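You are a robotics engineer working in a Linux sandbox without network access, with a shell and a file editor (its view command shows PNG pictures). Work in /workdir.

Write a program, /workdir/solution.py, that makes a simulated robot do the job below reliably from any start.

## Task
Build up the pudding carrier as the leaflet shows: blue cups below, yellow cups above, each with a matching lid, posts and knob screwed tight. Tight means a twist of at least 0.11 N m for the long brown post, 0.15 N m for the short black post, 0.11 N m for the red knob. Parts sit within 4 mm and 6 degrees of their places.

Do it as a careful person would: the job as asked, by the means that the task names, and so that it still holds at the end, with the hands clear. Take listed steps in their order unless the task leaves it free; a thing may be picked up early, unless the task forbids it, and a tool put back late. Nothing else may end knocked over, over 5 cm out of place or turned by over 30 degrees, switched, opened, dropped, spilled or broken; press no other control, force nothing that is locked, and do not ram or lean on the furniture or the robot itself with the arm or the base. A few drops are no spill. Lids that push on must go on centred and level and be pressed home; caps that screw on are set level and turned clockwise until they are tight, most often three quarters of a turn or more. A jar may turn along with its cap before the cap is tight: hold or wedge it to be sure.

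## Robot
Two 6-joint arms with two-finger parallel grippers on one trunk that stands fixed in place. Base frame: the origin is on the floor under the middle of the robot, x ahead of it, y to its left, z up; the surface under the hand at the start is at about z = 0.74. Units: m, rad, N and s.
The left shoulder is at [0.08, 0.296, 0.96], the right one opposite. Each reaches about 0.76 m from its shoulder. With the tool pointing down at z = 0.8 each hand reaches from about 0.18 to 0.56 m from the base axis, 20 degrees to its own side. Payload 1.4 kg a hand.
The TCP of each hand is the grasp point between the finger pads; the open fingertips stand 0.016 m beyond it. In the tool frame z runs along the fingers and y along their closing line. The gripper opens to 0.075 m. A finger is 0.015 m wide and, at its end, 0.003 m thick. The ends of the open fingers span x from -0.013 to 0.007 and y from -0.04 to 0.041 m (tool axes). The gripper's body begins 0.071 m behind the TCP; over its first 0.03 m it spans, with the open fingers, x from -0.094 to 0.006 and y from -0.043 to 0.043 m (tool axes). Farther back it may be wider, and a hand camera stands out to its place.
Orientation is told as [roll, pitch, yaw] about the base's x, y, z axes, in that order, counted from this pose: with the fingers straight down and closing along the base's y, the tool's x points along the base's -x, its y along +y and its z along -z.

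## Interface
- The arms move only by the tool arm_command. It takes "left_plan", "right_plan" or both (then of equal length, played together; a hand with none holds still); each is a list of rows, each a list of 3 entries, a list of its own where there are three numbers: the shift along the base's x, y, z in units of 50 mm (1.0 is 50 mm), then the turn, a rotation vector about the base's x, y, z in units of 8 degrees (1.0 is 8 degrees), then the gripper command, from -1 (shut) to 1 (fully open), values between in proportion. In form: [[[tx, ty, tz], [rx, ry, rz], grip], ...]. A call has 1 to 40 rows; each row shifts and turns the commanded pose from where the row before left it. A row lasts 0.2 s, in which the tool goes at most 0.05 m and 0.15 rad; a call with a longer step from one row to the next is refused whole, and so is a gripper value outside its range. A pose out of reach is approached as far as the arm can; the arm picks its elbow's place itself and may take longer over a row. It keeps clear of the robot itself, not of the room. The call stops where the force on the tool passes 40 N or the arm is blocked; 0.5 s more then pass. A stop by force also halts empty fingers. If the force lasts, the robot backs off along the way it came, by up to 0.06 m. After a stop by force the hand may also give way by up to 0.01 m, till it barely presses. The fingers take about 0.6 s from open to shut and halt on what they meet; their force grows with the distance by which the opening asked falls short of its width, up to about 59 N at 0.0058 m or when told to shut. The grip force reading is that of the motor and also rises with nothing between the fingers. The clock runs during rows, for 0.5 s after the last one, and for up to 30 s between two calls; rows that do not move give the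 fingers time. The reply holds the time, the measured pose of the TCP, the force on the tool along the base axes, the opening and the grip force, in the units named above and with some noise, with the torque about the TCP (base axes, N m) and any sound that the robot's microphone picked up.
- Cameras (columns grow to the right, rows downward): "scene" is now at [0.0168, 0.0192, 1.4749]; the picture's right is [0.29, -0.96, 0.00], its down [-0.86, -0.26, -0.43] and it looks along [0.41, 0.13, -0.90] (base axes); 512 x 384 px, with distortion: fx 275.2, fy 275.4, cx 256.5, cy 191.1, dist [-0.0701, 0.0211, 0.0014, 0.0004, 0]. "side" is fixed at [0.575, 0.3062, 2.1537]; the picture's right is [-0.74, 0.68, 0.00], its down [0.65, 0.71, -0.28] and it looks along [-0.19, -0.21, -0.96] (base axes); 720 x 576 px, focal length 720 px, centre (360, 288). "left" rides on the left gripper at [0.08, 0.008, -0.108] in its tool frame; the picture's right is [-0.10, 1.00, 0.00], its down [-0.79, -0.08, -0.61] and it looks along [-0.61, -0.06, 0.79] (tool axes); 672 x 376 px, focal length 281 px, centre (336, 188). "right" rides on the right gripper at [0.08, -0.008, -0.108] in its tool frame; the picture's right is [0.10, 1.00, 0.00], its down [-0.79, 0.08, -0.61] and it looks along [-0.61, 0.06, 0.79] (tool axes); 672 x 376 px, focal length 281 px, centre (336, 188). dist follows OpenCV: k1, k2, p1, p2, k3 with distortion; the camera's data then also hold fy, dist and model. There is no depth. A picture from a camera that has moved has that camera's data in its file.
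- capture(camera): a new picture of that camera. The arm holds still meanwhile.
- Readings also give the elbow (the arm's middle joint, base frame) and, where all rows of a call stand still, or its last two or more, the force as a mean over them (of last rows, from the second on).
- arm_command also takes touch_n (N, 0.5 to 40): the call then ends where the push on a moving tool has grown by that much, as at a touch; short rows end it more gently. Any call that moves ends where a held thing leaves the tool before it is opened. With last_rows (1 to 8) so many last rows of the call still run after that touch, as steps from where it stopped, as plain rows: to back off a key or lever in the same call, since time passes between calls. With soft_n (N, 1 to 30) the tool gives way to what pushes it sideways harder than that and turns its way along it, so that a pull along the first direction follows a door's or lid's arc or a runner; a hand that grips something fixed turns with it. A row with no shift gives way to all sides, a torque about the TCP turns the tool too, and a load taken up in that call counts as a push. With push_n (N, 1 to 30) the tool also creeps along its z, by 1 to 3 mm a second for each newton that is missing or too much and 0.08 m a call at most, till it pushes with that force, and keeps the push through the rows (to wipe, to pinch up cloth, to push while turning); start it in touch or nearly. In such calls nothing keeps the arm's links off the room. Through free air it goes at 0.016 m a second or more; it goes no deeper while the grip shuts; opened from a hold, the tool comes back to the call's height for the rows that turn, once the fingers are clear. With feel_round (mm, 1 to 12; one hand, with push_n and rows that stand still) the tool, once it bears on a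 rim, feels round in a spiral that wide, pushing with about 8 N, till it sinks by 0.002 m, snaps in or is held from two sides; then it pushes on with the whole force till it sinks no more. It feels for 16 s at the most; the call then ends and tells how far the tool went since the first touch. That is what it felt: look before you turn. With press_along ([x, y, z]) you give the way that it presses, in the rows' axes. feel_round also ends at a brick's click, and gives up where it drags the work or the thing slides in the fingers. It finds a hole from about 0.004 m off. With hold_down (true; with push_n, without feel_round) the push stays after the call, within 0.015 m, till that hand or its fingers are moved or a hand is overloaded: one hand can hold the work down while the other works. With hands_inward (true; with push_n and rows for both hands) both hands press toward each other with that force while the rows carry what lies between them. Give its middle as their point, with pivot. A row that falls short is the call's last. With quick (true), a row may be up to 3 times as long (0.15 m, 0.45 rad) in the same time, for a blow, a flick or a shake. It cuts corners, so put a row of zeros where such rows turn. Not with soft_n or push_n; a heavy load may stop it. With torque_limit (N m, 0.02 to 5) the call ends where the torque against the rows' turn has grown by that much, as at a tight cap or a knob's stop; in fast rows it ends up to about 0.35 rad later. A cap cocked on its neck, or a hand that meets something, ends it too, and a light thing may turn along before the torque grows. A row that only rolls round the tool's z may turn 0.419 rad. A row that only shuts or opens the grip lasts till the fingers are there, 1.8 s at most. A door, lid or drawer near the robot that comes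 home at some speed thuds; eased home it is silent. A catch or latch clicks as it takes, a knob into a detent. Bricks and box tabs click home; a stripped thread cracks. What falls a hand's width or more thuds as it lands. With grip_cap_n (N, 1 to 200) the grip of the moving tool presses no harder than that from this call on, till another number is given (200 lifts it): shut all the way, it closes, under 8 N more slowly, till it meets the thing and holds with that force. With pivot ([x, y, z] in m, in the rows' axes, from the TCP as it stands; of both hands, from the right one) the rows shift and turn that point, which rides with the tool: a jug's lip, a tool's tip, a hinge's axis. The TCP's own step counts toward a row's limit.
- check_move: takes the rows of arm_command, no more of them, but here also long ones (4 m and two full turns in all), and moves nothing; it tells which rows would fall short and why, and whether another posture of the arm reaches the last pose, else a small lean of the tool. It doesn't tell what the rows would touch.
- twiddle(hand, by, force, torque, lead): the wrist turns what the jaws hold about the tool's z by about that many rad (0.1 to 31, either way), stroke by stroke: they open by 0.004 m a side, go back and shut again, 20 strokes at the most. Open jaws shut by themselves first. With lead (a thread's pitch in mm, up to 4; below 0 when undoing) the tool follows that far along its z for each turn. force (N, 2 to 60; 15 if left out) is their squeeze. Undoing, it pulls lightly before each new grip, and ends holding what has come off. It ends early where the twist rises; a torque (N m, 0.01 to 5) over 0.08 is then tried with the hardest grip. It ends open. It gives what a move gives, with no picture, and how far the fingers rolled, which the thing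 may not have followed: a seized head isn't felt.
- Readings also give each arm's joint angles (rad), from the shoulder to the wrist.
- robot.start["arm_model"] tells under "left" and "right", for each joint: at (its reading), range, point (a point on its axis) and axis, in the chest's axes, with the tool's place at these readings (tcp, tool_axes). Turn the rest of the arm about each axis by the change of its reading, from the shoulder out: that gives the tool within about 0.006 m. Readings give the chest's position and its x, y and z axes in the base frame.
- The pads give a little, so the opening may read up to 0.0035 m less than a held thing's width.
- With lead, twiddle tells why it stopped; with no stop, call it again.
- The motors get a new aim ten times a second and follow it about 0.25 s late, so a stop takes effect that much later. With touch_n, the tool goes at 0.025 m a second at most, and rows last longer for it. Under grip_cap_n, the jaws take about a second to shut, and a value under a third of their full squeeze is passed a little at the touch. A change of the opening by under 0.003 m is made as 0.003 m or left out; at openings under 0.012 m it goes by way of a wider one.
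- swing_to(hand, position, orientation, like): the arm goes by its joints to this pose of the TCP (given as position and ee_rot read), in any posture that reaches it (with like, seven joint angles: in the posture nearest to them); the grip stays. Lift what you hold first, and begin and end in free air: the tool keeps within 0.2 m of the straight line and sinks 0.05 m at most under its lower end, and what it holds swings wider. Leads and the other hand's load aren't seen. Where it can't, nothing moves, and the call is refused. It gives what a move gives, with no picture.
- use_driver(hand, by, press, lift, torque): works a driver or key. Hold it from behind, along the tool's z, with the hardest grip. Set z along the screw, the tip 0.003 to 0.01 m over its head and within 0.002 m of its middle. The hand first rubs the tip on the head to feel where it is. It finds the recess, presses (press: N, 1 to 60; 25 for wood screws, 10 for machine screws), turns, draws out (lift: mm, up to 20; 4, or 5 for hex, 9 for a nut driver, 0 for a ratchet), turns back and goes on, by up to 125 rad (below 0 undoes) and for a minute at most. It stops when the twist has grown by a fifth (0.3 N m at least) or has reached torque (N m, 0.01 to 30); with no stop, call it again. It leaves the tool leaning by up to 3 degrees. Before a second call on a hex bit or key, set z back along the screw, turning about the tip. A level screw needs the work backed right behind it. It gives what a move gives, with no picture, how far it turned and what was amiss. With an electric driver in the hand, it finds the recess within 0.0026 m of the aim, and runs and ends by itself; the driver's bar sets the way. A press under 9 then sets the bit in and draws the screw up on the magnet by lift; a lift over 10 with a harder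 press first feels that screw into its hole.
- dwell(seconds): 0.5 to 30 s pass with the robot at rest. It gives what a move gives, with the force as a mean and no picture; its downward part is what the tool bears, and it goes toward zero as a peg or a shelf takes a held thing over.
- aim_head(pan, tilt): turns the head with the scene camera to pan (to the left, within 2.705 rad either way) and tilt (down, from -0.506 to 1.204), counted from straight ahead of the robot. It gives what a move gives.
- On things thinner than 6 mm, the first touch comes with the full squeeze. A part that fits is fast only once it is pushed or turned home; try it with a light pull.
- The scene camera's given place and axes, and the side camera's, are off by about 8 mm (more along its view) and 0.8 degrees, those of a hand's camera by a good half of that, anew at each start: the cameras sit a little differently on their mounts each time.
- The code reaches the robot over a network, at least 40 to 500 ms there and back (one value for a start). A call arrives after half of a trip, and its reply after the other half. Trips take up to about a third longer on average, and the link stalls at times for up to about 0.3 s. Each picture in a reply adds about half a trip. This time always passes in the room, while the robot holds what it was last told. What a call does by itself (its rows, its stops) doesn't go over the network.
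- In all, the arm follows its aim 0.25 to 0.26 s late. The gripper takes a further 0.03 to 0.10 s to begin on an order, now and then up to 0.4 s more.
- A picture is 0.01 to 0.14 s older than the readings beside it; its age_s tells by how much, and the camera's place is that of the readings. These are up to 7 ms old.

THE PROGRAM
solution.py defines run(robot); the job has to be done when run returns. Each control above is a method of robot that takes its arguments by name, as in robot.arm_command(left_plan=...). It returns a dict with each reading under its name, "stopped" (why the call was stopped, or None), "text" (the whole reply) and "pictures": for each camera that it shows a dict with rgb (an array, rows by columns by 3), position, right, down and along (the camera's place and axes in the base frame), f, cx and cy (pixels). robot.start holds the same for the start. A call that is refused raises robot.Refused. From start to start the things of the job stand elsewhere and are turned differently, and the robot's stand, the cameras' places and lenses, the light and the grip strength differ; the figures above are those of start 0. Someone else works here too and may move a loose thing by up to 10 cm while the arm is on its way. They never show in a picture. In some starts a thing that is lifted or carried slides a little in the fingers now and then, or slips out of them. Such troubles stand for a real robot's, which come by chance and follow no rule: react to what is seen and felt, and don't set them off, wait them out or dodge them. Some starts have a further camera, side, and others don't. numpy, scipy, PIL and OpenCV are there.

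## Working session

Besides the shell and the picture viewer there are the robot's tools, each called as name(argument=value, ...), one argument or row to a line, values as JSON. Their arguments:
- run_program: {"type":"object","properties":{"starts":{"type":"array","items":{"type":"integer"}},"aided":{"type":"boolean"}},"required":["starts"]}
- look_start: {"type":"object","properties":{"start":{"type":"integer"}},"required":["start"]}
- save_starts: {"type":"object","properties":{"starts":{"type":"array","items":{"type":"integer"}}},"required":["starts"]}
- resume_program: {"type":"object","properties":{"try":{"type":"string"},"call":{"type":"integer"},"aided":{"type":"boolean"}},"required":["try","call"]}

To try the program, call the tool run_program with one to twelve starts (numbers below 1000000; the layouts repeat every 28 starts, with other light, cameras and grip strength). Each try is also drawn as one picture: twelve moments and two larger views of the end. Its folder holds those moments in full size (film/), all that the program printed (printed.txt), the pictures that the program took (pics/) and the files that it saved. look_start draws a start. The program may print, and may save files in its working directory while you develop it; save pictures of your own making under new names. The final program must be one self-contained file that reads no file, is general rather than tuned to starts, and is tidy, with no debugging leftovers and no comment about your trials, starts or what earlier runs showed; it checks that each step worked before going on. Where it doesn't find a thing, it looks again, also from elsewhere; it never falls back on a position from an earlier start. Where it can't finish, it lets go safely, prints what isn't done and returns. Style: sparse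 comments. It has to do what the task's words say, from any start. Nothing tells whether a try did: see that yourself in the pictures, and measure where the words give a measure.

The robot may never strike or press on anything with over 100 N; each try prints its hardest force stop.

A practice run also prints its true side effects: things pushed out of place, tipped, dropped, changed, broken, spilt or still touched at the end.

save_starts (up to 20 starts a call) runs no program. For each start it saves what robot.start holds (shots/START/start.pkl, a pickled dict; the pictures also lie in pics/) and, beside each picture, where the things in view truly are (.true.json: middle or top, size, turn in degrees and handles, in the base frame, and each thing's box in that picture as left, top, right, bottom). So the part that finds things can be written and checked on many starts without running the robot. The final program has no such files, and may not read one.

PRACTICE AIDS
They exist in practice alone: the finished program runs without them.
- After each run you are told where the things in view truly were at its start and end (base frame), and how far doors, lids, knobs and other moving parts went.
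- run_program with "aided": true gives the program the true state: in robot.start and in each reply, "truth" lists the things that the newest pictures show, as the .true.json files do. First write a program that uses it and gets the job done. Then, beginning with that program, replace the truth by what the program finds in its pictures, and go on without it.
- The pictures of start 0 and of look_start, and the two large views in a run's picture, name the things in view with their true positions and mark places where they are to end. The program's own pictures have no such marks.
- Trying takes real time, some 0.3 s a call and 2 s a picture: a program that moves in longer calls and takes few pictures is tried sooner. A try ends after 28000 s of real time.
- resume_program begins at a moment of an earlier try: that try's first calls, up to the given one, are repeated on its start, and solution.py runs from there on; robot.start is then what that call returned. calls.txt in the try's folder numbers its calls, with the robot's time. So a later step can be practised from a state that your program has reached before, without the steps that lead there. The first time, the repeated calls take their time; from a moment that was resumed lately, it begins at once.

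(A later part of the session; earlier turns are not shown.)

```bash
cd /workdir && cat src/look.py src/handle.py src/screw.py
```

```text
from plan import *
from devview import say  #dev


class Scout:
    """Gets the arms about and keeps the picture of the world up to date."""

    def __init__(self, robot):
        self.robot, self.world = robot, World()
        self.drives = {hand: Drive(robot, self.world, hand) for hand in SIDE}
        self.planner, self.missed_at = Planner(self.world), None

    def loose(self, *names):
        return [t for t in self.world.things if t.kind.name in names and t.loose and t.sightings]

    def seen(self, thing):
        return thing.seen_at == self.world.clock

    def look(self, camera, only=None):
        view = self.world.observe(camera, self.robot.capture(camera=camera)["pictures"][camera], only)
        self.robot.drawn(self.world, view)  #dev
        return view

    def parked(self, hand):
        return np.abs(self.world.arms[hand].q - self.planner.parked[hand]).max() < 0.06

    def park(self, hand):
        if not self.parked(hand):
            self.travel(hand, self.planner.parked[hand], make_way=False)

    def travel(self, hand, q, width=None, make_way=True):
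        """Takes an arm through free air to the readings q, with the other arm out of the way if need be."""
        drive = self.drives[hand]
        span = max(drive.arm.width, width or 0)
        paths = self.planner.transit(hand, q, span)
        if make_way and (paths is None or len(paths) > 3) and not self.parked(other_than(hand)):
            self.park(other_than(hand))
            paths = self.planner.transit(hand, q, span)
        if paths is None:
            raise Setback(f"no free way for the {hand} arm")
        drive.follow(*paths)
        if width and abs(width - drive.opening) > 0.001:
            drive.open(width)

    def view_from(self, hand, point, distances, dislike=None, skip=(), only=None):
        """Looks at a point with a hand's camera; tells whether there was a place to do so from."""
        for q in self.planner.viewpoints(hand, point, distances, dislike, skip)[:3]:
            if self.planner.transit(hand, q, self.world.arms[hand].width) is not None:
                self.travel(hand, q, make_way=False)
                self.look(hand, only)
                return True
        return False

    def look_anew(self, hand, thing):
        """Looks at a thing from another side than the hand's camera has now."""
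        last = unit(thing.middle - self.world.arms[hand].camera.pose[:3, 3])
        return self.view_from(hand, thing.middle, [0.18, 0.22, 0.27], lambda sight: 2 * (sight @ last) ** 8, [thing])

    def overview(self, pan=0.0, tilt=1.05):
        self.robot.aim_head(pan=pan, tilt=tilt)
        return self.look("scene")

    def survey(self):
        """Finds the base and the parts. The same pictures tell where the arms truly are."""
        world, planner = self.world, self.planner
        for camera in ("scene", "left", "right"):
            world.observe(camera, self.robot.start["pictures"][camera])
        for hand in SIDE:
            self.park(hand)
        for pan in (0.0, 0.5, -0.5):
            view = self.overview(pan)
            if world.of("base"):
                break
        planner.map_paper(view)
        for hand, side in SIDE.items():
            for x, y, far, heading in ((0, 0, 0.26, 0), (0.08, 0.25, 0.27, -0.5), (-0.1, 0.3, 0.26, 0.5), (-0.12, 0.05, 0.25, -0.9), (0, 0, 0.2, -0.8)):
                wish = np.array([np.cos(heading), side * np.sin(heading), -1.3])
                self.view_from(hand, planner.base + (x, side * y, 0.02), [far, far + 0.03], lambda sight: 3 * (1 - sight @ unit(wish)), world.things)
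            self.confirm(hand)
            self.park(hand)
        if not world.of("base"):
            raise Setback("the base is nowhere to be seen")
        planner.home = planner.base
        world.find_stand(view)
        self.search(lambda: not world.wanted())

    def nearer_hand(self, point):
        return "left" if point[1] > 0 else "right"

    def confirm(self, hand):
        """Takes a closer look at what has only been glimpsed on a hand's side."""
        tried = []
        for kind in KINDS.values():
            if len(self.world.of(kind.name)) > kind.count and self.loose(kind.name):
                min(self.loose(kind.name), key=lambda t: t.fit.score).sightings = 0
        while True:
            unsure = [t for t in self.world.things if t.sightings < 2 and t.loose and self.nearer_hand(t.middle) == hand
                      and sum(np.linalg.norm(t.middle - p) < 0.03 for p in tried) < 2]
            if not unsure:
                return
            thing = min(unsure, key=lambda t: np.linalg.norm(t.middle - self.world.arms[hand].tool[:3, 3]))
            tried.append(thing.middle)
            self.look_anew(hand, thing)

    def search(self, found):
        """Looks round till found() holds: where a thing was missed, from the head, and then all over the work area."""
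        if self.missed_at is not None:
            centre, self.missed_at = np.r_[self.missed_at[:2], BOARD], None
            for far, step in ((0.24, (0, 0, 0)), (0.3, (-0.06, 0.06, 0)), (0.3, (0.06, -0.06, 0))):
                if not found():
                    self.view_from(self.nearer_hand(centre), centre + step, [far, far + 0.04], None, self.world.things)
        if not found():
            for hand in SIDE:
                self.park(hand)
            self.overview()
        for hand, side in SIDE.items():
            spots = [(x, side * y, BOARD) for y in (0.06, 0.26, 0.46) for x in (0.19, 0.35, 0.5, 0.66)]
            for spot in [None, self.planner.base + 0.1 * UP, *spots]:
                if found():
                    return
                if spot is not None:
                    self.view_from(hand, np.array(spot), [0.22, 0.26, 0.3], None, self.world.things)
                self.confirm(hand)
            self.park(hand)
from look import *


def gap_between(A, B):
    """How far apart two poses of a round thing are, and by what angle their axes differ."""
    return np.linalg.norm(A[:3, 3] - B[:3, 3]), np.arccos(np.clip(A[:3, 2] @ B[:3, 2], -1, 1))


class Handler(Scout):
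    """Takes things up and sets them down."""

    def refind(self, thing, camera):
        """Looks at a thing again; it may turn out to lie elsewhere."""
        middle = thing.middle
        self.look(camera)
        if thing in self.world.things:
            return thing
        near = [t for t in self.loose(thing.kind.name) if np.linalg.norm(t.middle - middle) < 0.13]
        if not near:
            self.missed_at = middle
            raise Setback(f"the {thing.kind.name} has gone from its place")
        return min(near, key=lambda t: np.linalg.norm(t.middle - middle))

    def take(self, thing, plan):
        """Takes a thing up by the leg that plan(thing) gives; returns the thing and the leg."""
        for _ in range(5):
            leg, planned = plan(thing), thing.pose
            say("take", thing.kind.name, leg.hand, thing.middle, "cost", leg.cost, "tilt", tilt_of(thing.pose) / DEGREE, "tool", leg and 180 - tilt_of(thing.pose @ leg.hold) / DEGREE, leg and leg.end[:3, 3])  #dev
            drive = self.drives[leg.hand]
            self.park(other_than(leg.hand))
            self.travel(leg.hand, drive.arm.joints(backed(thing.pose @ leg.hold, STAND_OFF))[0], leg.opening)
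            for distance in (0.022, 0):
                seen = self.refind(thing, leg.hand)
                shift, lean = gap_between(seen.pose, planned)
                q = drive.arm.joints(seen.pose @ leg.hold)[0]
                if seen is not thing or shift > 0.012 or lean > 0.25 or self.planner.clearance(leg.hand, q[None], leg.opening, [seen])[0] < -0.0025:
                    thing = seen
                    if not distance:
                        self.withdraw(drive)
                    break
                drive.go(backed(thing.pose @ leg.hold, distance))
            else:
                self.grasp(drive, thing, leg)
                return thing, leg
        raise Setback(f"the {thing.kind.name} doesn't stay where it is")

    def grasp(self, drive, thing, leg):
        world, arm = self.world, drive.arm
        left = drive.home_in(thing.pose @ leg.hold, within=(0.002, 0.002, 0.0015), tries=3)
        width = drive.close(thing.kind.force)
        say("  closed", width * 1000, "left", left * 1000)  #dev
        if not -0.005 < width - leg.width < 0.003:
            drive.open(leg.opening)
            world.loosen(thing, 0.005, 0.15)
            thing.sightings = int(bool(thing.kind.folds))
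            self.withdraw(drive)
            self.look(leg.hand)
            raise Setback(f"the grip missed the {thing.kind.name}")
        thing.taken_from, thing.held_width, drive.load = thing.pose, width, thing.kind.weight
        world.hand_over(thing, arm)
        self.centre_in_hand(thing, leg.hold)
        drive.follow(self.planner.lifting(leg.hand, LIFT), speed=GENTLE)
        self.check_hold(drive, thing)

    def centre_in_hand(self, thing, hold):
        """The shutting fingers shift a thing to their middle and square it to their pads."""
        band = np.array([0, 0, apply(hold, (0, 0, 0.006))[2]])
        point, axis = apply(thing.T, band), thing.T[:3, 2]
        R = exp_rot(np.cross(axis, unit(axis * (1, 0, 1)))) @ thing.T[:3, :3]
        thing.T = pose(R, point * (1, 0, 1) - R @ band)
        lever = adjoint(pose(None, band))
        self.world.P[thing.slot, thing.slot] += lever @ spread_of(0.0012, [0.04, 0.04, 0.04 * bool(thing.kind.folds)]) @ lever.T

    def check_hold(self, drive, thing):
        """Measures how a thing sits in the hand, and that it still does."""
        self.look(drive.hand)
        if not self.seen(thing) and drive.arm.width < thing.held_width - 0.004:
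            raise Setback(f"the {thing.kind.name} has slipped from the fingers")
        say("  in hand", self.seen(thing), getattr(thing.fit, "score", 0), between(np.eye(4), thing.T) * 1000, np.sqrt(np.diag(self.world.spread(thing, drive.arm))) * 1000)  #dev

    def withdraw(self, drive):
        """Draws an empty hand back or up, whichever leaves it more room."""
        paths = [path for path in (drive.straight(backed(drive.arm.tool, 0.045)), self.planner.lifting(drive.hand, 0.045)) if path is not None]
        rooms = [np.minimum(self.planner.clearance(drive.hand, path, drive.arm.width), 0.003).mean() for path in paths]
        drive.follow(paths[np.argmax(rooms)], speed=GENTLE, expect=["reach"])

    def let_go(self, drive, thing, parent=None):
        drive.open(opening_for(drive.arm.width))
        self.world.hand_over(thing, parent)
        self.withdraw(drive)
        self.world.loosen(thing, 0.002, [0.05, 0.05, 0.03 * bool(thing.kind.folds)])

    def hover(self, drive, thing, site, height):
        """Brings a held thing over the pose site(); gives a function for the tool's pose with the thing some height over it."""
        goal = self.planner.leaving(drive.hand, thing, site(), height)
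        if goal is None:
            raise Setback(f"the {thing.kind.name} can't be set down as it is held")
        turn = inv(site()) @ goal

        def tool(height):
            return shifted(site() @ turn, height * UP) @ inv(thing.T)

        self.travel(drive.hand, drive.arm.joints(tool(height))[0])
        self.check_hold(drive, thing)
        return tool

    def set_down(self, drive, thing, site, rim=0.0, parent=None):
        """Lowers a held thing to the pose site(), past a rim of some height, and lets go."""
        tool = self.hover(drive, thing, site, rim + 0.022)
        for last in (False, False, True):
            drive.go(tool(rim + 0.006))
            self.check_hold(drive, thing)
            if rim:
                left = drive.home_in(tool(rim + 0.004), thing.T[:3, 3], (0.0012, 0.0012, 0.003), 5)
                say("  over", left * 1000)  #dev
            drive.go(tool(-0.002), SLOW, touching=True)
            if (thing.pose - site())[2, 3] > 0.002:
                drive.go(tool(-0.005), SLOW, touching=True)
            say("  down", (thing.pose - site())[:3, 3] * 1000)  #dev
            if (thing.pose - site())[2, 3] < (0.008 if last or not rim else 0.003):
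                self.let_go(drive, thing, parent)
                return
        raise Setback(f"the {thing.kind.name} doesn't go down into its place")

    def put_aside(self, drive, thing):
        """Gets a held thing out of the hand, on to a free spot or back to where it was."""
        goals = sorted(self.planner.resting_poses(thing, thing.kind.releases), key=tilt_of) + [thing.taken_from]
        for slack, T in itertools.product((0, 0.004), goals):
            with self.planner.imagining(None, slack):
                if self.planner.leaving(drive.hand, thing, T, 0.022) is not None:
                    self.set_down(drive, thing, lambda: T)
                    self.look(drive.hand)
                    return
        raise Setback(f"there is nowhere to put the {thing.kind.name}")
from handle import *

TURNING, TIGHTENING, SNUG = (0.03, 0.11), (0.008, 0.025), 0.07


class Twist:
    """The torque that a part needs and the one aimed at, the grip for it, and a push that keeps the base from turning.
    Each part gets less than the one under it, which would else turn on and take the tier along."""

    def __init__(self, needed, aimed, grip, push=0.0):
        self.needed, self.aimed, self.grip, self.push = needed, aimed, grip, push


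class Fitter(Handler):
    """Slides parts over studs and screws them tight."""

    @property
    def base(self):
        return self.world.of("base")[0]

    def jostled(self, shift, turn, tip=0.005):
        """The base isn't fixed, and the tier tips on its stud: whatever touches the carrier may move them."""
        self.world.loosen(self.base, [shift, shift, 0], [0, 0, turn])
        for tier in self.world.of("tier"):
            if tier.placed:
                self.world.loosen(tier, [0.0002, 0.0002, 0.0005], [tip, tip, turn])

    def slide_on(self, drive, thing, site, tip, rest, parent):
        """Lowers a held thing over a stud whose tip is that high over the pose site(), to the height rest, and lets go."""
        tool = self.hover(drive, thing, site, tip + 0.018)
        for _ in range(6):
            drive.go(tool(tip + 0.006))
            self.check_hold(drive, thing)
            left = drive.home_in(tool(tip + 0.004), thing.T[:3, 3], (0.0009, 0.0009, 0.0025), 6)
            say("  over", left * 1000, np.sqrt(np.diag(self.world.spread(thing, parent))) * 1000, "turn", between(site(), thing.pose)[3:] / DEGREE)  #dev
            for height in sorted({max(tip - 0.012, rest - 0.004), rest - 0.004}, reverse=True):
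                drive.go(tool(height), SLOW, touching=True)
                short = (thing.pose - site())[2, 3] - max(height, rest)
                say("  slid", (thing.pose - site())[:3, 3] * 1000, "turn", between(site(), thing.pose)[3:] / DEGREE)  #dev
                if short > 0.004:
                    break
            else:
                self.jostled(0.001, 0.005)
                self.let_go(drive, thing, parent)
                return
            self.jostled(0.001, 0.005)
        raise Setback(f"the {thing.kind.name} doesn't go over its stud")

    def screw(self, thing, site, twist):
        """Turns a thing down its stud to the pose site(), till it has stood the twist twice in a row."""
        strokes, torque = Strokes(self, thing), twist.aimed
        for attempt in range(12):
            if strokes.run_down() < 0.7 and attempt:
                torque = max(0.92 * torque, twist.needed + 0.03)
            if all(strokes.make(strokes.span / 2 - 0.2, 0.4, TIGHTENING, twist.grip, torque, twist.push)[1] for _ in range(2)):
                if strokes.turned > 12 or (thing.pose - site())[2, 3] < 0.002:
                    self.withdraw(strokes.drive)
                    return
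                strokes.undo(twist.grip)
        raise Setback(f"the {thing.kind.name} doesn't come tight")


class Strokes:
    """One hand's strokes round an upright part on the carrier; angles count clockwise."""

    def __init__(self, fitter, thing):
        (low, high, self.width), self.fitter, self.thing = thing.kind.bands[0], fitter, thing
        way = fitter.planner.strokes(thing, (low + high) / 2, self.width)
        if not way:
            raise Setback(f"there is no room to turn the {thing.kind.name}")
        hand, first, self.span = way
        say("screw", thing.kind.name, hand, self.span / DEGREE, 180 - tilt_of(first) / DEGREE)  #dev
        self.first, self.drive, self.opening = shifted(first, -thing.pose[:3, 3]), fitter.drives[hand], self.width + 0.014
        self.turned = 0.0
        fitter.park(other_than(hand))
        fitter.travel(hand, self.drive.arm.joints(backed(self.tools(0), SHORT_STAND_OFF))[0], self.opening)
        fitter.look(hand)
        self.drive.go(self.tools(0))

    def tools(self, angles):
        return shifted(swung(self.first, (0, 0, 0), -np.asarray(angles)), self.thing.pose[:3, 3])

    @property
    def angle(self):
        return self.span / 2 - log_rot(self.drive.arm.tool[:3, :3] @ self.tools(self.span / 2)[:3, :3].T)[2]

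    def swing(self, end, speed, **options):
        return self.drive.follow(self.drive.arm.joints(self.tools(np.linspace(self.angle, end, 30)))[0], speed=speed, **options)

    def look(self):
        self.fitter.look(self.drive.hand, [t for t in self.fitter.world.things if t.in_carrier])

    def make(self, start, angle, speed, force, limit, push=0.0):
        """One stroke; gives how far it went and whether the torque passed the limit."""
        fitter, drive = self.fitter, self.drive
        if abs(self.angle - start) > 0.04:
            self.swing(start, BRISK)
        self.look()
        drive.home_in(self.tools(start), within=(0.0015, 0.0015, 0.002), tries=3)
        if abs(drive.close(force) - self.width) > 0.005:
            raise Setback(f"the grip missed the {self.thing.kind.name}")
        if push:
            drive.press(push)
        stopped = self.swing(start + angle, speed, torque_limit=limit, touching=True, expect=[""])
        reached = self.angle - start
        reply = drive.reply  #dev
        self.turned += reached
        drive.open(self.opening)
        fitter.jostled(0.001, 0.012)
        fitter.world.loosen(self.thing, [0.0002, 0.0002, 0.0004], [0.003, 0.003, 0])
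        self.look()
        fitter.robot.stroke(fitter, self, limit, reached, stopped, reply)  #dev
        return reached, bool(stopped) and "torque" in stopped

    def run_down(self):
        """Strokes with a grip so light that it slips before the base turns, till two in a row meet resistance; gives their sum."""
        before, snug = self.turned, False
        for _ in range(20):
            reached, resisted = self.make(0, self.span, TURNING, 0.5 / self.width, SNUG)
            if snug and resisted and reached < 0.5:
                break
            snug = resisted
        return self.turned - before

    def undo(self, force):
        """Turns a part that binds high on its thread back off it."""
        for _ in range(int(self.turned / self.span) + 2):
            self.make(self.span, -self.span, TURNING, force, 0.5)
```

```bash
cd /workdir && cat src/job.py src/dev.py stub.py ed.py
```

```text
from screw import *

STEPS = 40
SNUGLY, ALLOWED = (0.003, 4 * DEGREE), (0.004, 6 * DEGREE)


class Place:
    """A place in the carrier, on the thing in the place under it. rim: the height of a rim round it;
    tip: that of a stud through it; twist: how its part is tightened, if it is screwed."""

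    def __init__(self, name, under=None, offset=(0, 0, 0), rim=0.0, tip=0.0, twist=None):
        self.name, self.under, self.offset, self.rim, self.tip, self.twist = name, under, offset, rim, tip, twist
        self.thing, self.tight, self.amiss, self.tries = None, False, False, 0

    def site(self):
        return (self.under.thing.pose if self.under.thing else self.under.site()) @ pose(None, self.offset)

    @property
    def done(self):
        return self.thing is not None and (self.tight or not self.twist)

    def errors(self):
        """How far its thing is off sideways and in height, how it leans and, if that matters, how it is turned."""
        D, fold = inv(self.site()) @ self.thing.pose, 2 * np.pi / (self.thing.kind.folds or np.inf)
        turn = (np.arctan2(D[1, 0], D[0, 0]) + fold / 2) % fold - fold / 2 if fold else 0.0
        return np.array([np.hypot(*D[:2, 3]), D[2, 3], tilt_of(D), turn])

    def holds(self, distance, angle):
        aside, above, lean, turn = np.abs(self.errors())
        return aside < distance and above < (distance - 0.0005 if self.done else 0.008) and max(lean, turn) < angle


def leaflet(base):
    """The places in the order of the leaflet, those of a kind together."""
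    def level(colour, plate, height):
        cups = [Place(colour + " cup", plate, (*centre / 1000, height), rim=0.0065) for centre in RING_CENTRES]
        return cups + [Place(colour + " lid", cup, (0, 0, 0.036), rim=0.006) for cup in cups]

    tier = Place("tier", base, (0, 0, 0.085), tip=0.032)
    return [Place("long post", base, (0, 0, 0.013), tip=0.012, twist=Twist(0.11, 0.25, 60, push=8)), *level("blue", base, 0.013),
            tier, *level("yellow", tier, 0.003),
            Place("short post", base, (0, 0, 0.105), tip=0.012, twist=Twist(0.15, 0.2, 60)),
            Place("knob", base, (0, 0, 0.169), tip=0.012, twist=Twist(0.11, 0.16, 32))]


class Job(Fitter):
    def __init__(self, robot):
        super().__init__(robot)
        self.ground = Place("base")
        self.places, self.reachable = leaflet(self.ground), {}
        self.inspected = True

    def next_place(self):
        """Of the places of a kind, the far ones are filled first."""
        empty = [p for p in self.places if not p.done]
        return max((p for p in empty if p.name == empty[0].name), key=lambda p: p.site()[0, 3], default=None)

    def spare_parts(self):
        return self.loose(*(p.name for p in self.places if not p.thing))

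    def from_post(self, thing):
        return np.hypot(*(thing.middle - self.base.middle)[:2])

    def outlook(self, thing):
        """The last place that a thing may go to, and the things as they will stand by then."""
        empty = [p for p in self.places if not p.thing]
        last = max(i for i, p in enumerate(empty) if p.name == thing.kind.name)
        return empty[last].site(), self.world.things + [Thing(KINDS[p.name], p.site(), None) for p in empty[:last]]

    def gets_cut_off(self, thing):
        """Whether the growing carrier would make a thing harder to get at than it is now."""
        goal, later = self.outlook(thing)
        known = np.linalg.norm(thing.middle - self.reachable.get(thing, 0)) < 0.01
        if known or self.from_post(thing) > 0.25 or len(later) == len(self.world.things):
            return False
        with self.planner.imagining(later, -0.002):
            then = self.planner.route(thing, goal).cost
        if then > REGRASP_COST + 1 and self.planner.route(thing, goal, later).cost + 1 < then:
            return True
        if np.isfinite(then):
            self.reachable[thing] = thing.middle
        return False

    def look_ahead(self, place):
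        """Puts aside what lies on the carrier and what the carrier would put out of reach."""
        for thing in sorted(self.spare_parts(), key=lambda t: -t.middle[2]):
            if thing in self.world.things:
                if self.from_post(thing) < BASE.radius and thing.kind.name != place.name or self.gets_cut_off(thing):
                    say("stage", thing.kind.name, thing.middle)  #dev
                    self.move_aside(thing)

    def move_aside(self, thing):
        thing, leg = self.take(thing, lambda t: self.route(t, *self.outlook(t)))
        self.set_down(self.drives[leg.hand], thing, lambda: leg.end)
        self.look(leg.hand)

    def route(self, thing, goal, later=None):
        leg = self.planner.route(thing, goal, later)
        if not leg:
            self.make_room(thing, goal)
            raise Setback(f"the {thing.kind.name} can't be gripped where it lies")
        return leg

    def make_room(self, thing, goal):
        """For a thing that no grip reaches: looks again, moves what is in the way, or else makes do with less room."""
        hand = self.nearer_hand(thing.middle)
        if self.planner.clearance(hand, self.world.arms[hand].q[None], MAX_OPENING)[0] < 0.005:
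            self.withdraw(self.drives[hand])
        self.look_anew(hand, thing)
        if thing not in self.world.things or self.planner.route(thing, goal):
            return
        for other in sorted(self.spare_parts(), key=lambda t: np.linalg.norm(t.middle - thing.middle)):
            if other is not thing and cdist([other.middle], [thing.middle, goal[:3, 3]]).min() < other.shape.radius + 0.13:
                with self.planner.imagining([t for t in self.world.things if t is not other]):
                    in_the_way = self.planner.route(thing, goal)
                if in_the_way and self.planner.route(other, *self.outlook(other)):
                    self.move_aside(other)
                    return
        self.planner.slack = min(self.planner.slack + 0.002, 0.006)

    def choose(self, place):
        """The loose part that is best brought to a place."""
        self.search(lambda: self.loose(place.name))
        things = sorted(self.loose(place.name), key=lambda t: (self.from_post(t) > BASE.radius, self.planner.taking_cost(t)))
        if not things:
            raise Setback(f"no {place.name} is to be seen")
        return next((t for t in things if len(things) > 1 and self.planner.route(t, place.site())), things[0])

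    def bring(self, place):
        """Gets a part into a hand, held so that it can be left at its place."""
        for _ in range(5):
            goal = place.site()
            thing, leg = self.take(self.choose(place), lambda t: self.route(t, goal))
            if leg.end is goal:
                return self.drives[leg.hand], thing
            self.set_down(self.drives[leg.hand], thing, lambda: leg.end)
            self.look(leg.hand)
        raise Setback(f"the {place.name} can't be got into the right grip")

    def fill(self, place):
        drive, thing = self.bring(place)
        if place.tip:
            self.slide_on(drive, thing, place.site, place.tip, 0.0037 if place.twist else 0, place.under.thing)
        else:
            self.set_down(drive, thing, place.site, place.rim, place.under.thing)
            self.jostled(0.0005, 0.005, 0.05)
            if not place.under.thing.kind.folds:
                self.world.loosen(place.under.thing, [0.0007, 0.0007, 0], 0)
        place.thing, place.tries, self.planner.slack = thing, place.tries + 1, 0.0
        self.look(drive.hand)
        say("  set", place.name, self.seen(thing), getattr(thing.fit, "score", 0), place.errors() * (1000, 1000, 57.3, 57.3), (thing.pose - place.site())[:3, 3] * 1000)  #dev
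        if not self.sits(place, SNUGLY if place.tries < 3 else ALLOWED, [drive.hand] * 2):
            self.vacate(place)
            raise Setback(f"the {place.name} doesn't sit in its place")

    def sits(self, place, limits, hands):
        """Whether a part is seen to sit in its place, in the last picture or in a new one from each of some hands."""
        thing = place.thing
        for hand in [None, *hands]:
            if hand:
                self.look_anew(hand, thing)
                say("  again", place.name, self.seen(thing), getattr(thing.fit, "score", 0), place.errors() * (1000, 1000, 57.3, 57.3))  #dev
            if self.seen(thing) and place.holds(*limits):
                self.seat(place)
                return True
        return False

    def seat(self, place):
        """What sits in its place is level, and a stud centres it."""
        sideways, height = 0.0004 if place.tip else 1, 0.0005 if place.done else 1
        self.world.pin(place.thing, place.under.thing, pose(None, place.offset), [sideways, sideways, height, 0.006, 0.006, 9])
        place.thing.settled, place.amiss = True, False

    def vacate(self, place):
        """A part that is out of its place counts as loose again, and so does what is on it."""
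        for above in self.places:
            if above.under is place and above.thing:
                self.vacate(above)
        thing, place.thing, place.tight = place.thing, None, False
        self.world.hand_over(thing, None)
        if thing.seen_at < self.world.clock - 2:
            self.missed_at = thing.middle
            self.world.forget(thing)

    def covered(self, place):
        """Whether a part is screwed tight or shut in by later ones."""
        return place.tight or any(p.thing for p in self.places[self.places.index(place) + 1:] if place.tip or p.name == "tier")

    def inspect(self):
        """Looks the carrier over from both sides, and more closely at whatever seems amiss."""
        filled = [p for p in self.places if p.thing]
        top = np.r_[self.base.middle[:2], max((p.thing.middle[2] for p in filled if p.rim), default=BOARD)]
        for hand, side in SIDE.items():
            self.park(other_than(hand))
            self.view_from(hand, top, [0.2, 0.24], lambda sight: 4 * (1 - sight @ unit((0.5, -0.7 * side, -0.8))), self.world.things)
        say("inspect", [(p.name, p.thing.misses, self.world.clock - p.thing.seen_at, (p.errors() * (1000, 1000, 57.3, 57.3)).round(1).tolist()) for p in filled])  #dev
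        for place in filled:
            thing = place.thing
            if thing and (thing.misses > 1 or not place.holds(*ALLOWED)):
                hand, thing.misses, thing.settled = self.nearer_hand(thing.middle - self.base.middle), 0, bool(place.tip)
                if self.sits(place, ALLOWED, [hand, other_than(hand), hand]) or thing.misses < 2 and place.holds(*ALLOWED):
                    thing.settled = True
                elif self.covered(place):
                    place.amiss = True
                else:
                    self.vacate(place)
                thing.misses = 0

    def recover(self):
        """Empties the hands and gets them clear."""
        for hand, drive in self.drives.items():
            thing = self.planner.held_by(hand)
            if thing:
                drive.send([], 3, touching=True, expect=[""])
                self.look(hand)
                if self.seen(thing) or drive.arm.width > thing.held_width - 0.004:
                    drive.follow(self.planner.lifting(hand, LIFT), speed=GENTLE, touching=True)
                    self.put_aside(drive, thing)
                    continue
                self.missed_at = thing.middle
                self.world.forget(thing)
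            if drive.grip == -1:
                drive.open(opening_for(drive.arm.width))
            if self.planner.clearance(hand, drive.arm.q[None], drive.arm.width)[0] < 0.012:
                self.withdraw(drive)

    def step(self):
        """Does the next thing that there is to do; tells whether there was one."""
        if self.ground.thing is None:
            self.survey()
            self.ground.thing = self.base
            return True
        place = self.next_place()
        if not self.inspected or any(p.thing and p.thing.misses > 5 and not p.amiss for p in self.places):
            self.inspected = True
            self.inspect()
        elif place is None:
            return False
        elif place.thing is None:
            if self.missed_at is not None:
                self.search(lambda: not self.world.wanted())
            self.look_ahead(place)
            self.fill(place)
            self.inspected = not (place.rim and self.next_place() and self.next_place().tip)
        else:
            self.screw(place.thing, place.site, place.twist)
            place.tight = True
            self.seat(place)
            self.inspected = self.next_place() is not None
        return True

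    def build(self):
        troubled = False
        for _ in range(STEPS):
            try:
                if troubled:
                    near = any(np.linalg.norm((arm.tool[:3, 3] - self.planner.base)[:2]) < 0.16 for arm in self.world.arms.values())
                    self.inspected &= not (near and any(p.thing and p.rim for p in self.places))
                    self.recover()
                troubled = False
                if not self.step():
                    break
                self.robot.checkpoint(self)  #dev
            except (Setback, self.robot.Refused) as setback:
                print("Setback:", setback)
                say("SETBACK", setback)  #dev
                troubled = True

    def finish(self):
        """Leaves the hands empty and clear, and tells what isn't done."""
        for action in (self.recover, *(lambda hand=hand: self.park(hand) for hand in SIDE)):
            with contextlib.suppress(Setback, self.robot.Refused):
                action()
        undone = [f"the {p.name} is " + ("not tight" if p.thing and not p.done else "not in its place")
                  for p in self.places if not p.done or p.amiss]
        print("Not done: " + "; ".join(undone) if undone else "The pudding carrier is built.")


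def run(robot):
    job = Job(robot)
    try:
        job.build()
    finally:
        job.finish()
import os, json, traceback
from devview import *
import devview
class Dev(Logged):
    t=0
    def __init__(s,robot):
        super().__init__(robot); devview.CLOCK[0]=s; os.makedirs('o',exist_ok=True); s.truth=None
    def put(s,name,kw,rep):
        s.t=rep.get('time_s',s.t); s.truth=rep.get('truth') or getattr(s,'truth',None); super().put(name,kw,rep)
    def drawn(s,W,view):
        cv2.imwrite('o/%04d.jpg'%s.n,overlay(W,view),[cv2.IMWRITE_JPEG_QUALITY,88])
    def checkpoint(s,job,tag=''):
        job.robot=None
        for d in job.drives.values(): d.robot=None
        P=job.planner; keep=P.grips,P.skins; P.grips=P.skins=None; L=job.world.lenses; job.world.lenses={}
        pickle.dump(job,open('cp_%04d.pkl'%s.n,'wb')); P.grips,P.skins=keep; job.world.lenses=L
        s.attach(job); say('checkpoint',tag)
    def attach(s,job):
        job.robot=s
        for d in job.drives.values(): d.robot=s
    def restore(s,run,n):
        job=pickle.load(open('/workdir/runs/%s/cp_%04d.pkl'%(run,n),'rb')); s.n=n; s.attach(job)
        P=type(job.planner)(job.world); job.planner.grips,job.planner.skins=P.grips,P.skins
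        for t in job.world.things: t.kind=KINDS[t.kind.name]; t.shape=t.kind.shape
        return job
    def report(s,W):
        if s.truth:
            out,extra=compare(W,s.truth)
            say('truth:',' '.join('%s %s'%(n[:2]+n.split()[-1][:1],'MISSING' if d is None else '(%.0f %.0f %.0f %.0f)%d'%(*d,tl,b.sightings)) for n,d,tl,t,b in out),'extra',[(t.kind.name,t.middle.round(2).tolist(),t.sightings) for t in extra])
    def yaws(s):
        return [next((int(t['yaw']) for t in s.truth or [] if k in t['name']),None) for k in ('long','tier','short','knob')]
    def stroke(s,J,S,limit,reached,stopped,reply):
        h=S.drive.hand; b=J.base.pose; tier=[t for t in J.world.of('tier') if t.placed]
        say('  stroke %.2f %5.1f %4.0f %s Tz %.2f F %.0f'%(limit,reached/DEGREE,S.turned/DEGREE,'trip' if stopped and 'torque' in stopped else stopped,reply[h+'_torque'][2],reply[h+'_grip_force']),s.yaws(),'z %.1f'%(S.thing.T[2,3]*1000),'base',(b[:2,3]-J.planner.home[:2])*1000,'%.1f'%(np.arctan2(b[1,0],b[0,0])/DEGREE),*['tier %.1f'%((between(b,t.pose)[5]/DEGREE+60)%120-60) for t in tier])
import sys; sys.path.insert(0,'/workdir/src')
import job
from dev import *
def run(robot):
    try: job.run(Dev(robot))
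    except Exception: say(traceback.format_exc()); print(traceback.format_exc())
def sub(path,*pairs):
    path='/workdir/src/'+path; s=open(path).read()
    for a,b in zip(pairs[::2],pairs[1::2]):
        assert s.count(a)==1,(s.count(a),a)
        s=s.replace(a,b)
    open(path,'w').write(s)
```

```bash
cd /workdir && sed -n 122,172p src/plan.py; cat src/devview.py src/devlog.py t_cp.py t_p1.py; cp -r src src022
```

```text
            self.imagined, self.slack = before

    def held_by(self, hand):
        return next((t for t in self.world.things if t.parent is self.world.arms[hand]), None)

    def room_distance(self, X, skip=()):
        """The distance from points to the furniture and to the things that aren't in a hand."""
        cell = np.clip((X[..., :2] - PAPER_CORNER) / PAPER_CELL, 0, np.array(self.paper.shape) - 1).astype(int)
        d = np.minimum.reduce([X[..., 2] - TABLE, box_distance(X, *self.board()), self.base[1] + 0.6 - X[..., 1],
                               self.paper[cell[..., 0], cell[..., 1]] - 0.012 + np.maximum(X[..., 2] - 1.1, 0)])
        for thing in self.obstacles:
            if thing not in skip:
                near = ((X - thing.middle) ** 2).sum(-1) < (thing.shape.reach + 0.07) ** 2
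                d[near] = np.minimum(d[near], thing.shape.distance(apply(inv(thing.pose), X[near])))
        return d

    def clearance(self, hand, q, width, skip=(), loaded=False, alone=False):
        """The least gap round an arm at readings q (n, 6); alone takes the other arm as parked."""
        X, radii, T = self.balls(hand, q, width)
        held = self.held_by(hand) if loaded else None
        if held:
            skin = apply(held.T, self.skins[held.kind.name])
            X, radii = np.concatenate([X, apply(T, skin)], 1), np.r_[radii, np.zeros(len(skin))]
        gap = np.minimum(self.room_distance(X, skip), box_distance(X, *self.world.stand) - 0.001) - radii
        other = other_than(hand)
        arm = self.world.arms[other]
        Y, sizes, _ = self.balls(other, self.parked[other] if alone else arm.q, arm.width)
        Y, sizes = Y[sizes > 0.004], sizes[sizes > 0.004] + 0.012
        if self.held_by(other) and not alone:
            skin = apply(self.held_by(other).pose, self.skins[self.held_by(other).kind.name][::3])
            Y, sizes = np.r_[Y, skin], np.r_[sizes, np.full(len(skin), 0.005)]
        near = box_distance(X, Y.min(0), Y.max(0)) < 0.14
        if near.any():
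            gap[near] = np.minimum(gap[near], (cdist(X[near], Y) - sizes).min(1) - np.broadcast_to(radii, near.shape)[near])
        return np.minimum(gap.min(1) + self.slack, self.own_gap(hand, q, width))

    @staticmethod
    def own_gap(hand, q, width):
        """The least gap from a hand to its own arm and to the stand, as the robot reckons it from its readings."""
        points, _, T = chain(hand, q)
        X = hand_centres(width) @ T[..., :3, :3].swapaxes(-1, -2) + T[..., None, :3, 3]
        root, shoulder, elbow = (points[:, None, k] for k in range(3))
        along = np.clip(((X - shoulder) * (elbow - shoulder)).sum(-1, keepdims=True) / UPPER_ARM ** 2, 0, 1)
        upper_arm = np.linalg.norm(X - shoulder - along * (elbow - shoulder), axis=-1) - LINK_RADII[0]
        column = box_distance(X, root - 0.1 * UP, root + 0.06 * UP) - COLUMN_RADIUS
        return (np.minimum.reduce([box_distance(X, *STAND), upper_arm, column]) - HAND_BALLS[:, 3]).min(1)

    def ease(self, hand, T):
        """Readings for tool poses and the cost of their nearness to the arm's limits."""
        q, room = self.world.arms[hand].joints(T)
        return q, 1.5 * shortage(room, 0.03, 0.25) + 2 * shortage(bend_of(q), 0.2, 0.7)
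from world import *
from devlog import *
def overlay(W,view,s=1,gamma=.7,things=None):
    im=cv2.resize((255*(view.rgb[...,::-1]/255)**gamma).astype(np.uint8),None,fx=s,fy=s,interpolation=cv2.INTER_CUBIC)
    c=cv2.resize((view.cover<8).astype(np.uint8),im.shape[1::-1],interpolation=cv2.INTER_NEAREST); im[(c!=cv2.erode(c,np.ones((2,2))))]=(255,255,0)
    back=inv(view.camera.pose)
    for t in things or W.things:
        T=back@t.pose
        if apply(T,t.shape.middle)[2]<.03: continue
        e=view.edges(t.shape,T,W.others(view,t,T))
        for u in e.uv:
            x,y=np.round((u+.5)*s-.5).astype(int); im[y:y+1+(s>1.5),x:x+1+(s>1.5)]=(0,255,0) if t.seen_at==W.clock else (255,0,255)
    return im[::-1,::-1].copy() if view.rgb.shape[1]==672 else im
NAMES={'blue cup lid':'blue lid','yellow cup lid':'yellow lid','blue pudding cup':'blue cup','yellow pudding cup':'yellow cup','long brown post':'long post','short black post':'short post','red knob':'knob','upper tier':'tier'}
def compare(W,truth):
    out=[];used=set()
    for t in truth:
        n=NAMES.get(t['name']); c=np.array(t['centre']); L=W.of(n)
        b=min(L,key=lambda x:np.linalg.norm(x.middle-c)) if L else None
        if b is None or np.linalg.norm(b.middle-c)>.04: out.append((n,None,None,t,None)); continue
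        used.add(b); out.append((n,(b.middle-c)*1000,np.degrees(tilt_of(b.pose))-t['tilt'],t,b))
    return out,[t for t in W.things if t not in used and t.kind.name!='base']
def feed(W,rep,cmd=None):
    for h in SIDE:
        q=ik(h,read_pose(rep,h))[0]; lag=ik(h,cmd[h])[0]-q if cmd and h in cmd else np.zeros(6)
        W.move_arm(h,q,lag,rep[h+'_grip_width'])
CLOCK=[None]
def say(*a):
    def f(x):
        if isinstance(x,np.ndarray): return np.array2string(x,precision=3 if np.abs(x).max()<2 and x.size==3 else 1,suppress_small=True,max_line_width=200)
        if isinstance(x,(float,np.floating)): return '%.2f'%x
        return str(x)
    r=CLOCK[0]
    with open('dev.txt','a') as o: print(('%d|%.0f'%(r.n,r.t) if r else ''),*map(f,a),file=o)
import pickle, time, cv2, numpy as np
class Logged:
    def __init__(s, robot):
        s.r=robot; s.start=robot.start; s.Refused=robot.Refused; s.f=open('log.pkl','wb'); s.n=0
        s.put('start',{},robot.start)
    def put(s,name,kw,rep):
        d=dict(rep)
        d['pictures']={c:{**p,'rgb':cv2.imencode('.png',p['rgb'])[1]} for c,p in rep.get('pictures',{}).items()}
        pickle.dump((name,kw,d),s.f); s.f.flush()
    def note(s,tag,**kw):
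        pickle.dump(('note:'+tag,kw,{}),s.f); s.f.flush()
    def __getattr__(s,name):
        def f(**kw):
            s.n+=1
            rep=getattr(s.r,name)(**kw); s.put(name,kw,rep); return rep
        return f
def readlog(path):
    if not path.endswith('.pkl'): path+='/log.pkl'
    out=[]
    with open(path,'rb') as f:
        while True:
            try: out.append(pickle.load(f))
            except EOFError: break
    return out
def pic(p):
    return {**p,'rgb':cv2.imdecode(p['rgb'],1)} if p['rgb'].ndim<3 else p
import sys; sys.path.insert(0,'/workdir/src')
from job import *
import pickle
np.set_printoptions(precision=3,suppress=True,linewidth=200)
def cp(run,n):
    job=pickle.load(open('/workdir/runs/%s/cp_%04d.pkl'%(run,n),'rb'))
    P=type(job.planner)(job.world); job.planner.grips,job.planner.skins=P.grips,P.skins
    for t in job.world.things: t.kind=KINDS[t.kind.name]; t.shape=t.kind.shape
    return job
def show(J):
    for t in J.world.things: print(t.kind.name,t.middle,round(np.degrees(tilt_of(t.pose))),t.sightings,'placed' if t.placed else 'held' if t.held else '')
import sys; sys.path.insert(0,'src')
import devview; devview.say=lambda *a:None
from job import *; from devview import *; from lib0 import load
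import time
np.set_printoptions(precision=2,suppress=True,linewidth=200)
LAY=pickle.load(open('v/layouts.pkl','rb'))
def desc(t): return '%s(%.2f,%.2f t%.0f)'%(t.kind.name,*t.middle[:2],np.degrees(tilt_of(t.T)))
def build(s):
    d,truth=load(s); b,L=LAY[s]
    W=World(); feed(W,d)
    def add(n,T): t=Thing(KINDS[n],T,W.allot(np.eye(6)*1e-8)); t.sightings=3; W.things.append(t); return t
    add('base',pose(None,(*b,BOARD)))
    for n,T in L:
        T=shifted(T,UP*max(0,TABLE-T[2,3]-KINDS[n].shape.lowest(tilt_of(T)))); add(n,T)
    return W,b
class Sim(Job):
    def __init__(s,W,P):
        s.world,s.planner=W,P; P.world=W; P.slack=0.; s.ground=Place('base'); s.ground.thing=s.base; s.places=leaflet(s.ground); s.reachable={}; s.res=[]; s.missed_at=None
        for h in SIDE: W.move_arm(h,P.parked[h],np.zeros(6),.075)
    def look_anew(s,*a): pass
    def put(s,t,leg):
        t.T=leg.end
        if len(t.kind.releases)>len(t.kind.leans) and tilt_of(t.T)>.1: t.T=pose(None,(*t.middle[:2],BOARD)); s.res.append('FLOP')
    def move_aside(s,t):
        leg=s.route(t,*s.outlook(t)); s.res.append('STAGE %s %.1f;'%(desc(t),leg.cost)); s.put(t,leg)
    def go(s):
        fails=0
        while (p:=s.next_place()) and fails<5:
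            try:
                s.look_ahead(p); out=''; show=False
                for i in range(5):
                    t=s.choose(p); g=p.site(); out=out or desc(t); leg=s.route(t,g)
                    out+=' %.1f%s'%(leg.cost,leg.hand[0]); show|=leg.cost>7.5
                    if leg.end is g: break
                    s.put(t,leg); out+='>t%.0f'%np.degrees(tilt_of(t.T))
                if show: s.res.append(out+';')
                t.T=g; s.world.hand_over(t,p.under.thing); p.thing=t; p.tight=True; s.planner.slack=0.
                if p.twist:
                    lo,hi,w=t.kind.bands[0]; way=s.planner.strokes(t,(lo+hi)/2,w)
                    if not way or way[2]<2.3: s.res.append('SPAN %s %s;'%(p.name,way and round(way[2]*57.3)))
            except Setback as e: s.res.append('SETBACK %s slack %.0f;'%(e,s.planner.slack*1000)); fails+=1
if __name__=='__main__':
  P=None
  for s in map(int,sys.argv[1:]):
    W,b=build(s); t0=time.time(); P=P or Planner(W); J=Sim(W,P); J.go()
    print(s,b,'%.0fs'%(time.time()-t0),' '.join(J.res),flush=True)
```

```bash
cd /workdir && for d in runs/022_*; do echo $d; grep -E "stroke 0\.(1[0-9]|2[0-9])" $d/dev.txt | cut -c1-120; done
```

```text
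runs/022_start0
167|367   stroke 0.25  15.4 1445 trip Tz -0.04 F 59 [126, -91, 94, 175] z 11.8 base [1.9 2.1] -1.0
176|376   stroke 0.25   0.6 1446 trip Tz -0.02 F 59 [126, -91, 94, 175] z 11.6 base [1.5 1.1] -1.2
569|1011   stroke 0.20   6.8 1456 trip Tz -0.05 F 59 [126, -90, -178, 175] z 103.5 base [1.8 3.3] -1.1 tier 0.8
576|1017   stroke 0.20   0.3 1456 trip Tz -0.05 F 59 [127, -90, -179, 175] z 103.3 base [1.9 3.3] -0.9 tier 1.0
728|1366   stroke 0.16  13.3 2162 trip Tz -0.08 F 28 [126, -90, -180, 132] z 166.8 base [2.7 3.2] -1.4 tier 1.2
737|1374   stroke 0.16   0.4 2162 trip Tz 0.04 F 28 [126, -91, 179, 131] z 166.7 base [2.6 2.8] -1.5 tier 1.1
runs/022_start1
351|726   stroke 0.25  15.9 1451 trip Tz 0.05 F 56 [89, 158, -12, 87] z 12.5 base [-2.7  1.2] -0.4
362|737   stroke 0.25  -0.2 1450 trip Tz 0.05 F 55 [89, 158, -12, 87] z 12.6 base [-2.   2.2] -0.4
807|1513   stroke 0.20  15.1 1448 trip Tz -0.05 F 56 [89, 151, 111, 87] z 104.1 base [-0.6  1.5] -2.0 tier 2.4
816|1522   stroke 0.20   1.9 1450 trip Tz -0.04 F 56 [89, 151, 109, 87] z 104.0 base [-0.7  1.4] -1.9 tier 2.3
1011|1918   stroke 0.16  22.6 2111 None Tz 0.09 F 32 [89, 151, 109, -121] z 168.5 base [-0.4  1. ] -1.8 tier 2.1
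1032|1949   stroke 0.15  10.9 2158 trip Tz 0.07 F 33 [89, 151, 108, -170] z 168.2 base [-0.2  0.9] -1.8 tier 1.9
1040|1958   stroke 0.15   2.3 2160 trip Tz 0.03 F 32 [89, 151, 108, -170] z 168.2 base [-0.   0.8] -1.8 tier 1.9
runs/022_start10
211|423   stroke 0.25  18.1 1451 trip Tz 0.01 F 50 [-85, -179, 174, 113] z 11.5 base [2.  0.2] -1.1
222|432   stroke 0.25   0.4 1451 trip Tz 0.00 F 50 [-85, -179, 174, 113] z 11.3 base [ 1.5 -0. ] -1.1
649|1191   stroke 0.20  21.0 1466 None Tz 0.28 F 51 [-85, 151, 95, 113] z 103.7 base [-0.6 -0.2] -1.1 tier 1.4
667|1211   stroke 0.18   0.2 1468 trip Tz -0.04 F 50 [-85, 151, 95, 113] z 103.2 base [-0.9 -0.8] -1.1 tier 1.5
672|1215   stroke 0.18   0.3 1469 trip Tz -0.03 F 50 [-85, 151, 95, 113] z 102.9 base [0.1 0. ] -1.0 tier 1.6
runs/022_start14
154|328   stroke 0.25  10.2 1446 trip Tz -0.09 F 52 [158, -90, -90, -118] z 11.7 base [-1.3  1.7] -2.3
165|338   stroke 0.25   0.6 1447 trip Tz 0.01 F 52 [157, -90, -90, -118] z 11.6 base [-1.7  0.7] -2.5
599|1095   stroke 0.20  17.2 1474 trip Tz 0.01 F 52 [157, -94, -166, -118] z 104.0 base [-3.7  4. ] -2.4 tier -1.1
606|1102   stroke 0.20   0.3 1474 trip Tz -0.01 F 52 [157, -94, -167, -118] z 103.8 base [-3.3  4.1] -2.5 tier -1.2
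888|1683   stroke 0.16   4.4 2162 trip Tz -0.07 F 30 [157, -94, -167, -119] z 167.8 base [-2.9  5. ] -2.0 tier -1.7
896|1695   stroke 0.16  12.7 2175 trip Tz -0.05 F 30 [157, -94, -170, -131] z 167.8 base [-3.3  4.6] -1.9 tier -1.7
runs/022_start2
207|438   stroke 0.25   7.5 1443 trip Tz 0.06 F 56 [-170, 13, 131, 0] z 12.6 base [-1.  -1.8] 0.3
218|448   stroke 0.25   0.2 1443 trip Tz 0.02 F 56 [-170, 13, 131, 0] z 12.6 base [-0.9 -2. ] 0.3
runs/022_start22
202|481   stroke 0.25  10.5 1442 trip Tz 0.03 F 55 [151, -90, -141, 137] z 11.9 base [-0.3 -1.1] -0.4
210|491   stroke 0.25   6.5 1449 trip Tz 0.00 F 55 [151, -90, -141, 137] z 11.8 base [-0.3 -1.2] -0.4
644|1357   stroke 0.20   2.1 1455 trip Tz 0.03 F 54 [151, -92, -155, 137] z 104.3 base [-0.5  0.9] -0.7 tier -1.0
650|1365   stroke 0.20   7.7 1463 trip Tz -0.08 F 55 [151, -92, -162, 137] z 104.3 base [-0.5  0.7] -0.7 tier -1.0
822|1783   stroke 0.16  15.5 2177 trip Tz -0.06 F 31 [151, -93, -164, 70] z 168.2 base [0.2 1.9] -0.1 tier -2.3
829|1792   stroke 0.16   0.4 2178 trip Tz -0.01 F 32 [151, -93, -164, 69] z 168.2 base [0.6 1.7] -0.2 tier -2.3
runs/022_start25
159|404   stroke 0.25  17.9 1450 trip Tz 0.00 F 51 [-160, -116, -90, -105] z 11.6 base [ 0.5 -0.2] -2.5
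170|418   stroke 0.25   1.9 1452 trip Tz -0.04 F 51 [-160, -116, -90, -105] z 11.5 base [ 0.7 -0. ] -2.4
573|1240   stroke 0.20  21.1 1461 None Tz 0.26 F 51 [-160, 148, -154, -105] z 103.6 base [2.  0.4] -2.2 tier -0.1
591|1266   stroke 0.18   0.2 1463 trip Tz -0.01 F 51 [-160, 148, -154, -105] z 103.4 base [2.2 0.7] -2.1 tier -0.1
596|1272   stroke 0.18   0.5 1463 trip Tz -0.03 F 51 [-160, 148, -155, -105] z 103.3 base [2.  0.3] -2.1 tier -0.0
740|1653   stroke 0.16  19.9 2163 trip Tz 0.04 F 29 [-160, 148, -156, -129] z 166.6 base [2.6 1.5] -2.0 tier -0.1
748|1663   stroke 0.16   0.1 2163 trip Tz -0.01 F 30 [-160, 148, -156, -129] z 166.4 base [2.6 1.7] -2.1 tier -0.1
runs/022_start5
201|446   stroke 0.25  12.1 1455 trip Tz 0.04 F 56 [99, -90, -179, 90] z 12.7 base [-4.9  3.6] -1.2
211|456   stroke 0.25   0.3 1455 trip Tz 0.04 F 57 [99, -90, -179, 90] z 12.6 base [-5.2  4.3] -1.2
702|1276   stroke 0.20  14.4 1470 trip Tz -0.05 F 56 [99, -91, 9, 90] z 104.6 base [-8.1  1.5] -1.3 tier 0.5
710|1284   stroke 0.20   0.8 1471 trip Tz -0.02 F 56 [99, -91, 8, 90] z 104.5 base [-8.1  1. ] -1.2 tier 0.5
870|1657   stroke 0.16   2.4 2159 trip Tz 0.01 F 33 [99, -91, 8, 145] z 168.6 base [-7.6  1.6] -1.6 tier 0.8
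877|1664   stroke 0.16   1.1 2161 trip Tz -0.06 F 32 [99, -91, 8, 144] z 168.6 base [-7.4  1. ] -1.5 tier 0.9
```

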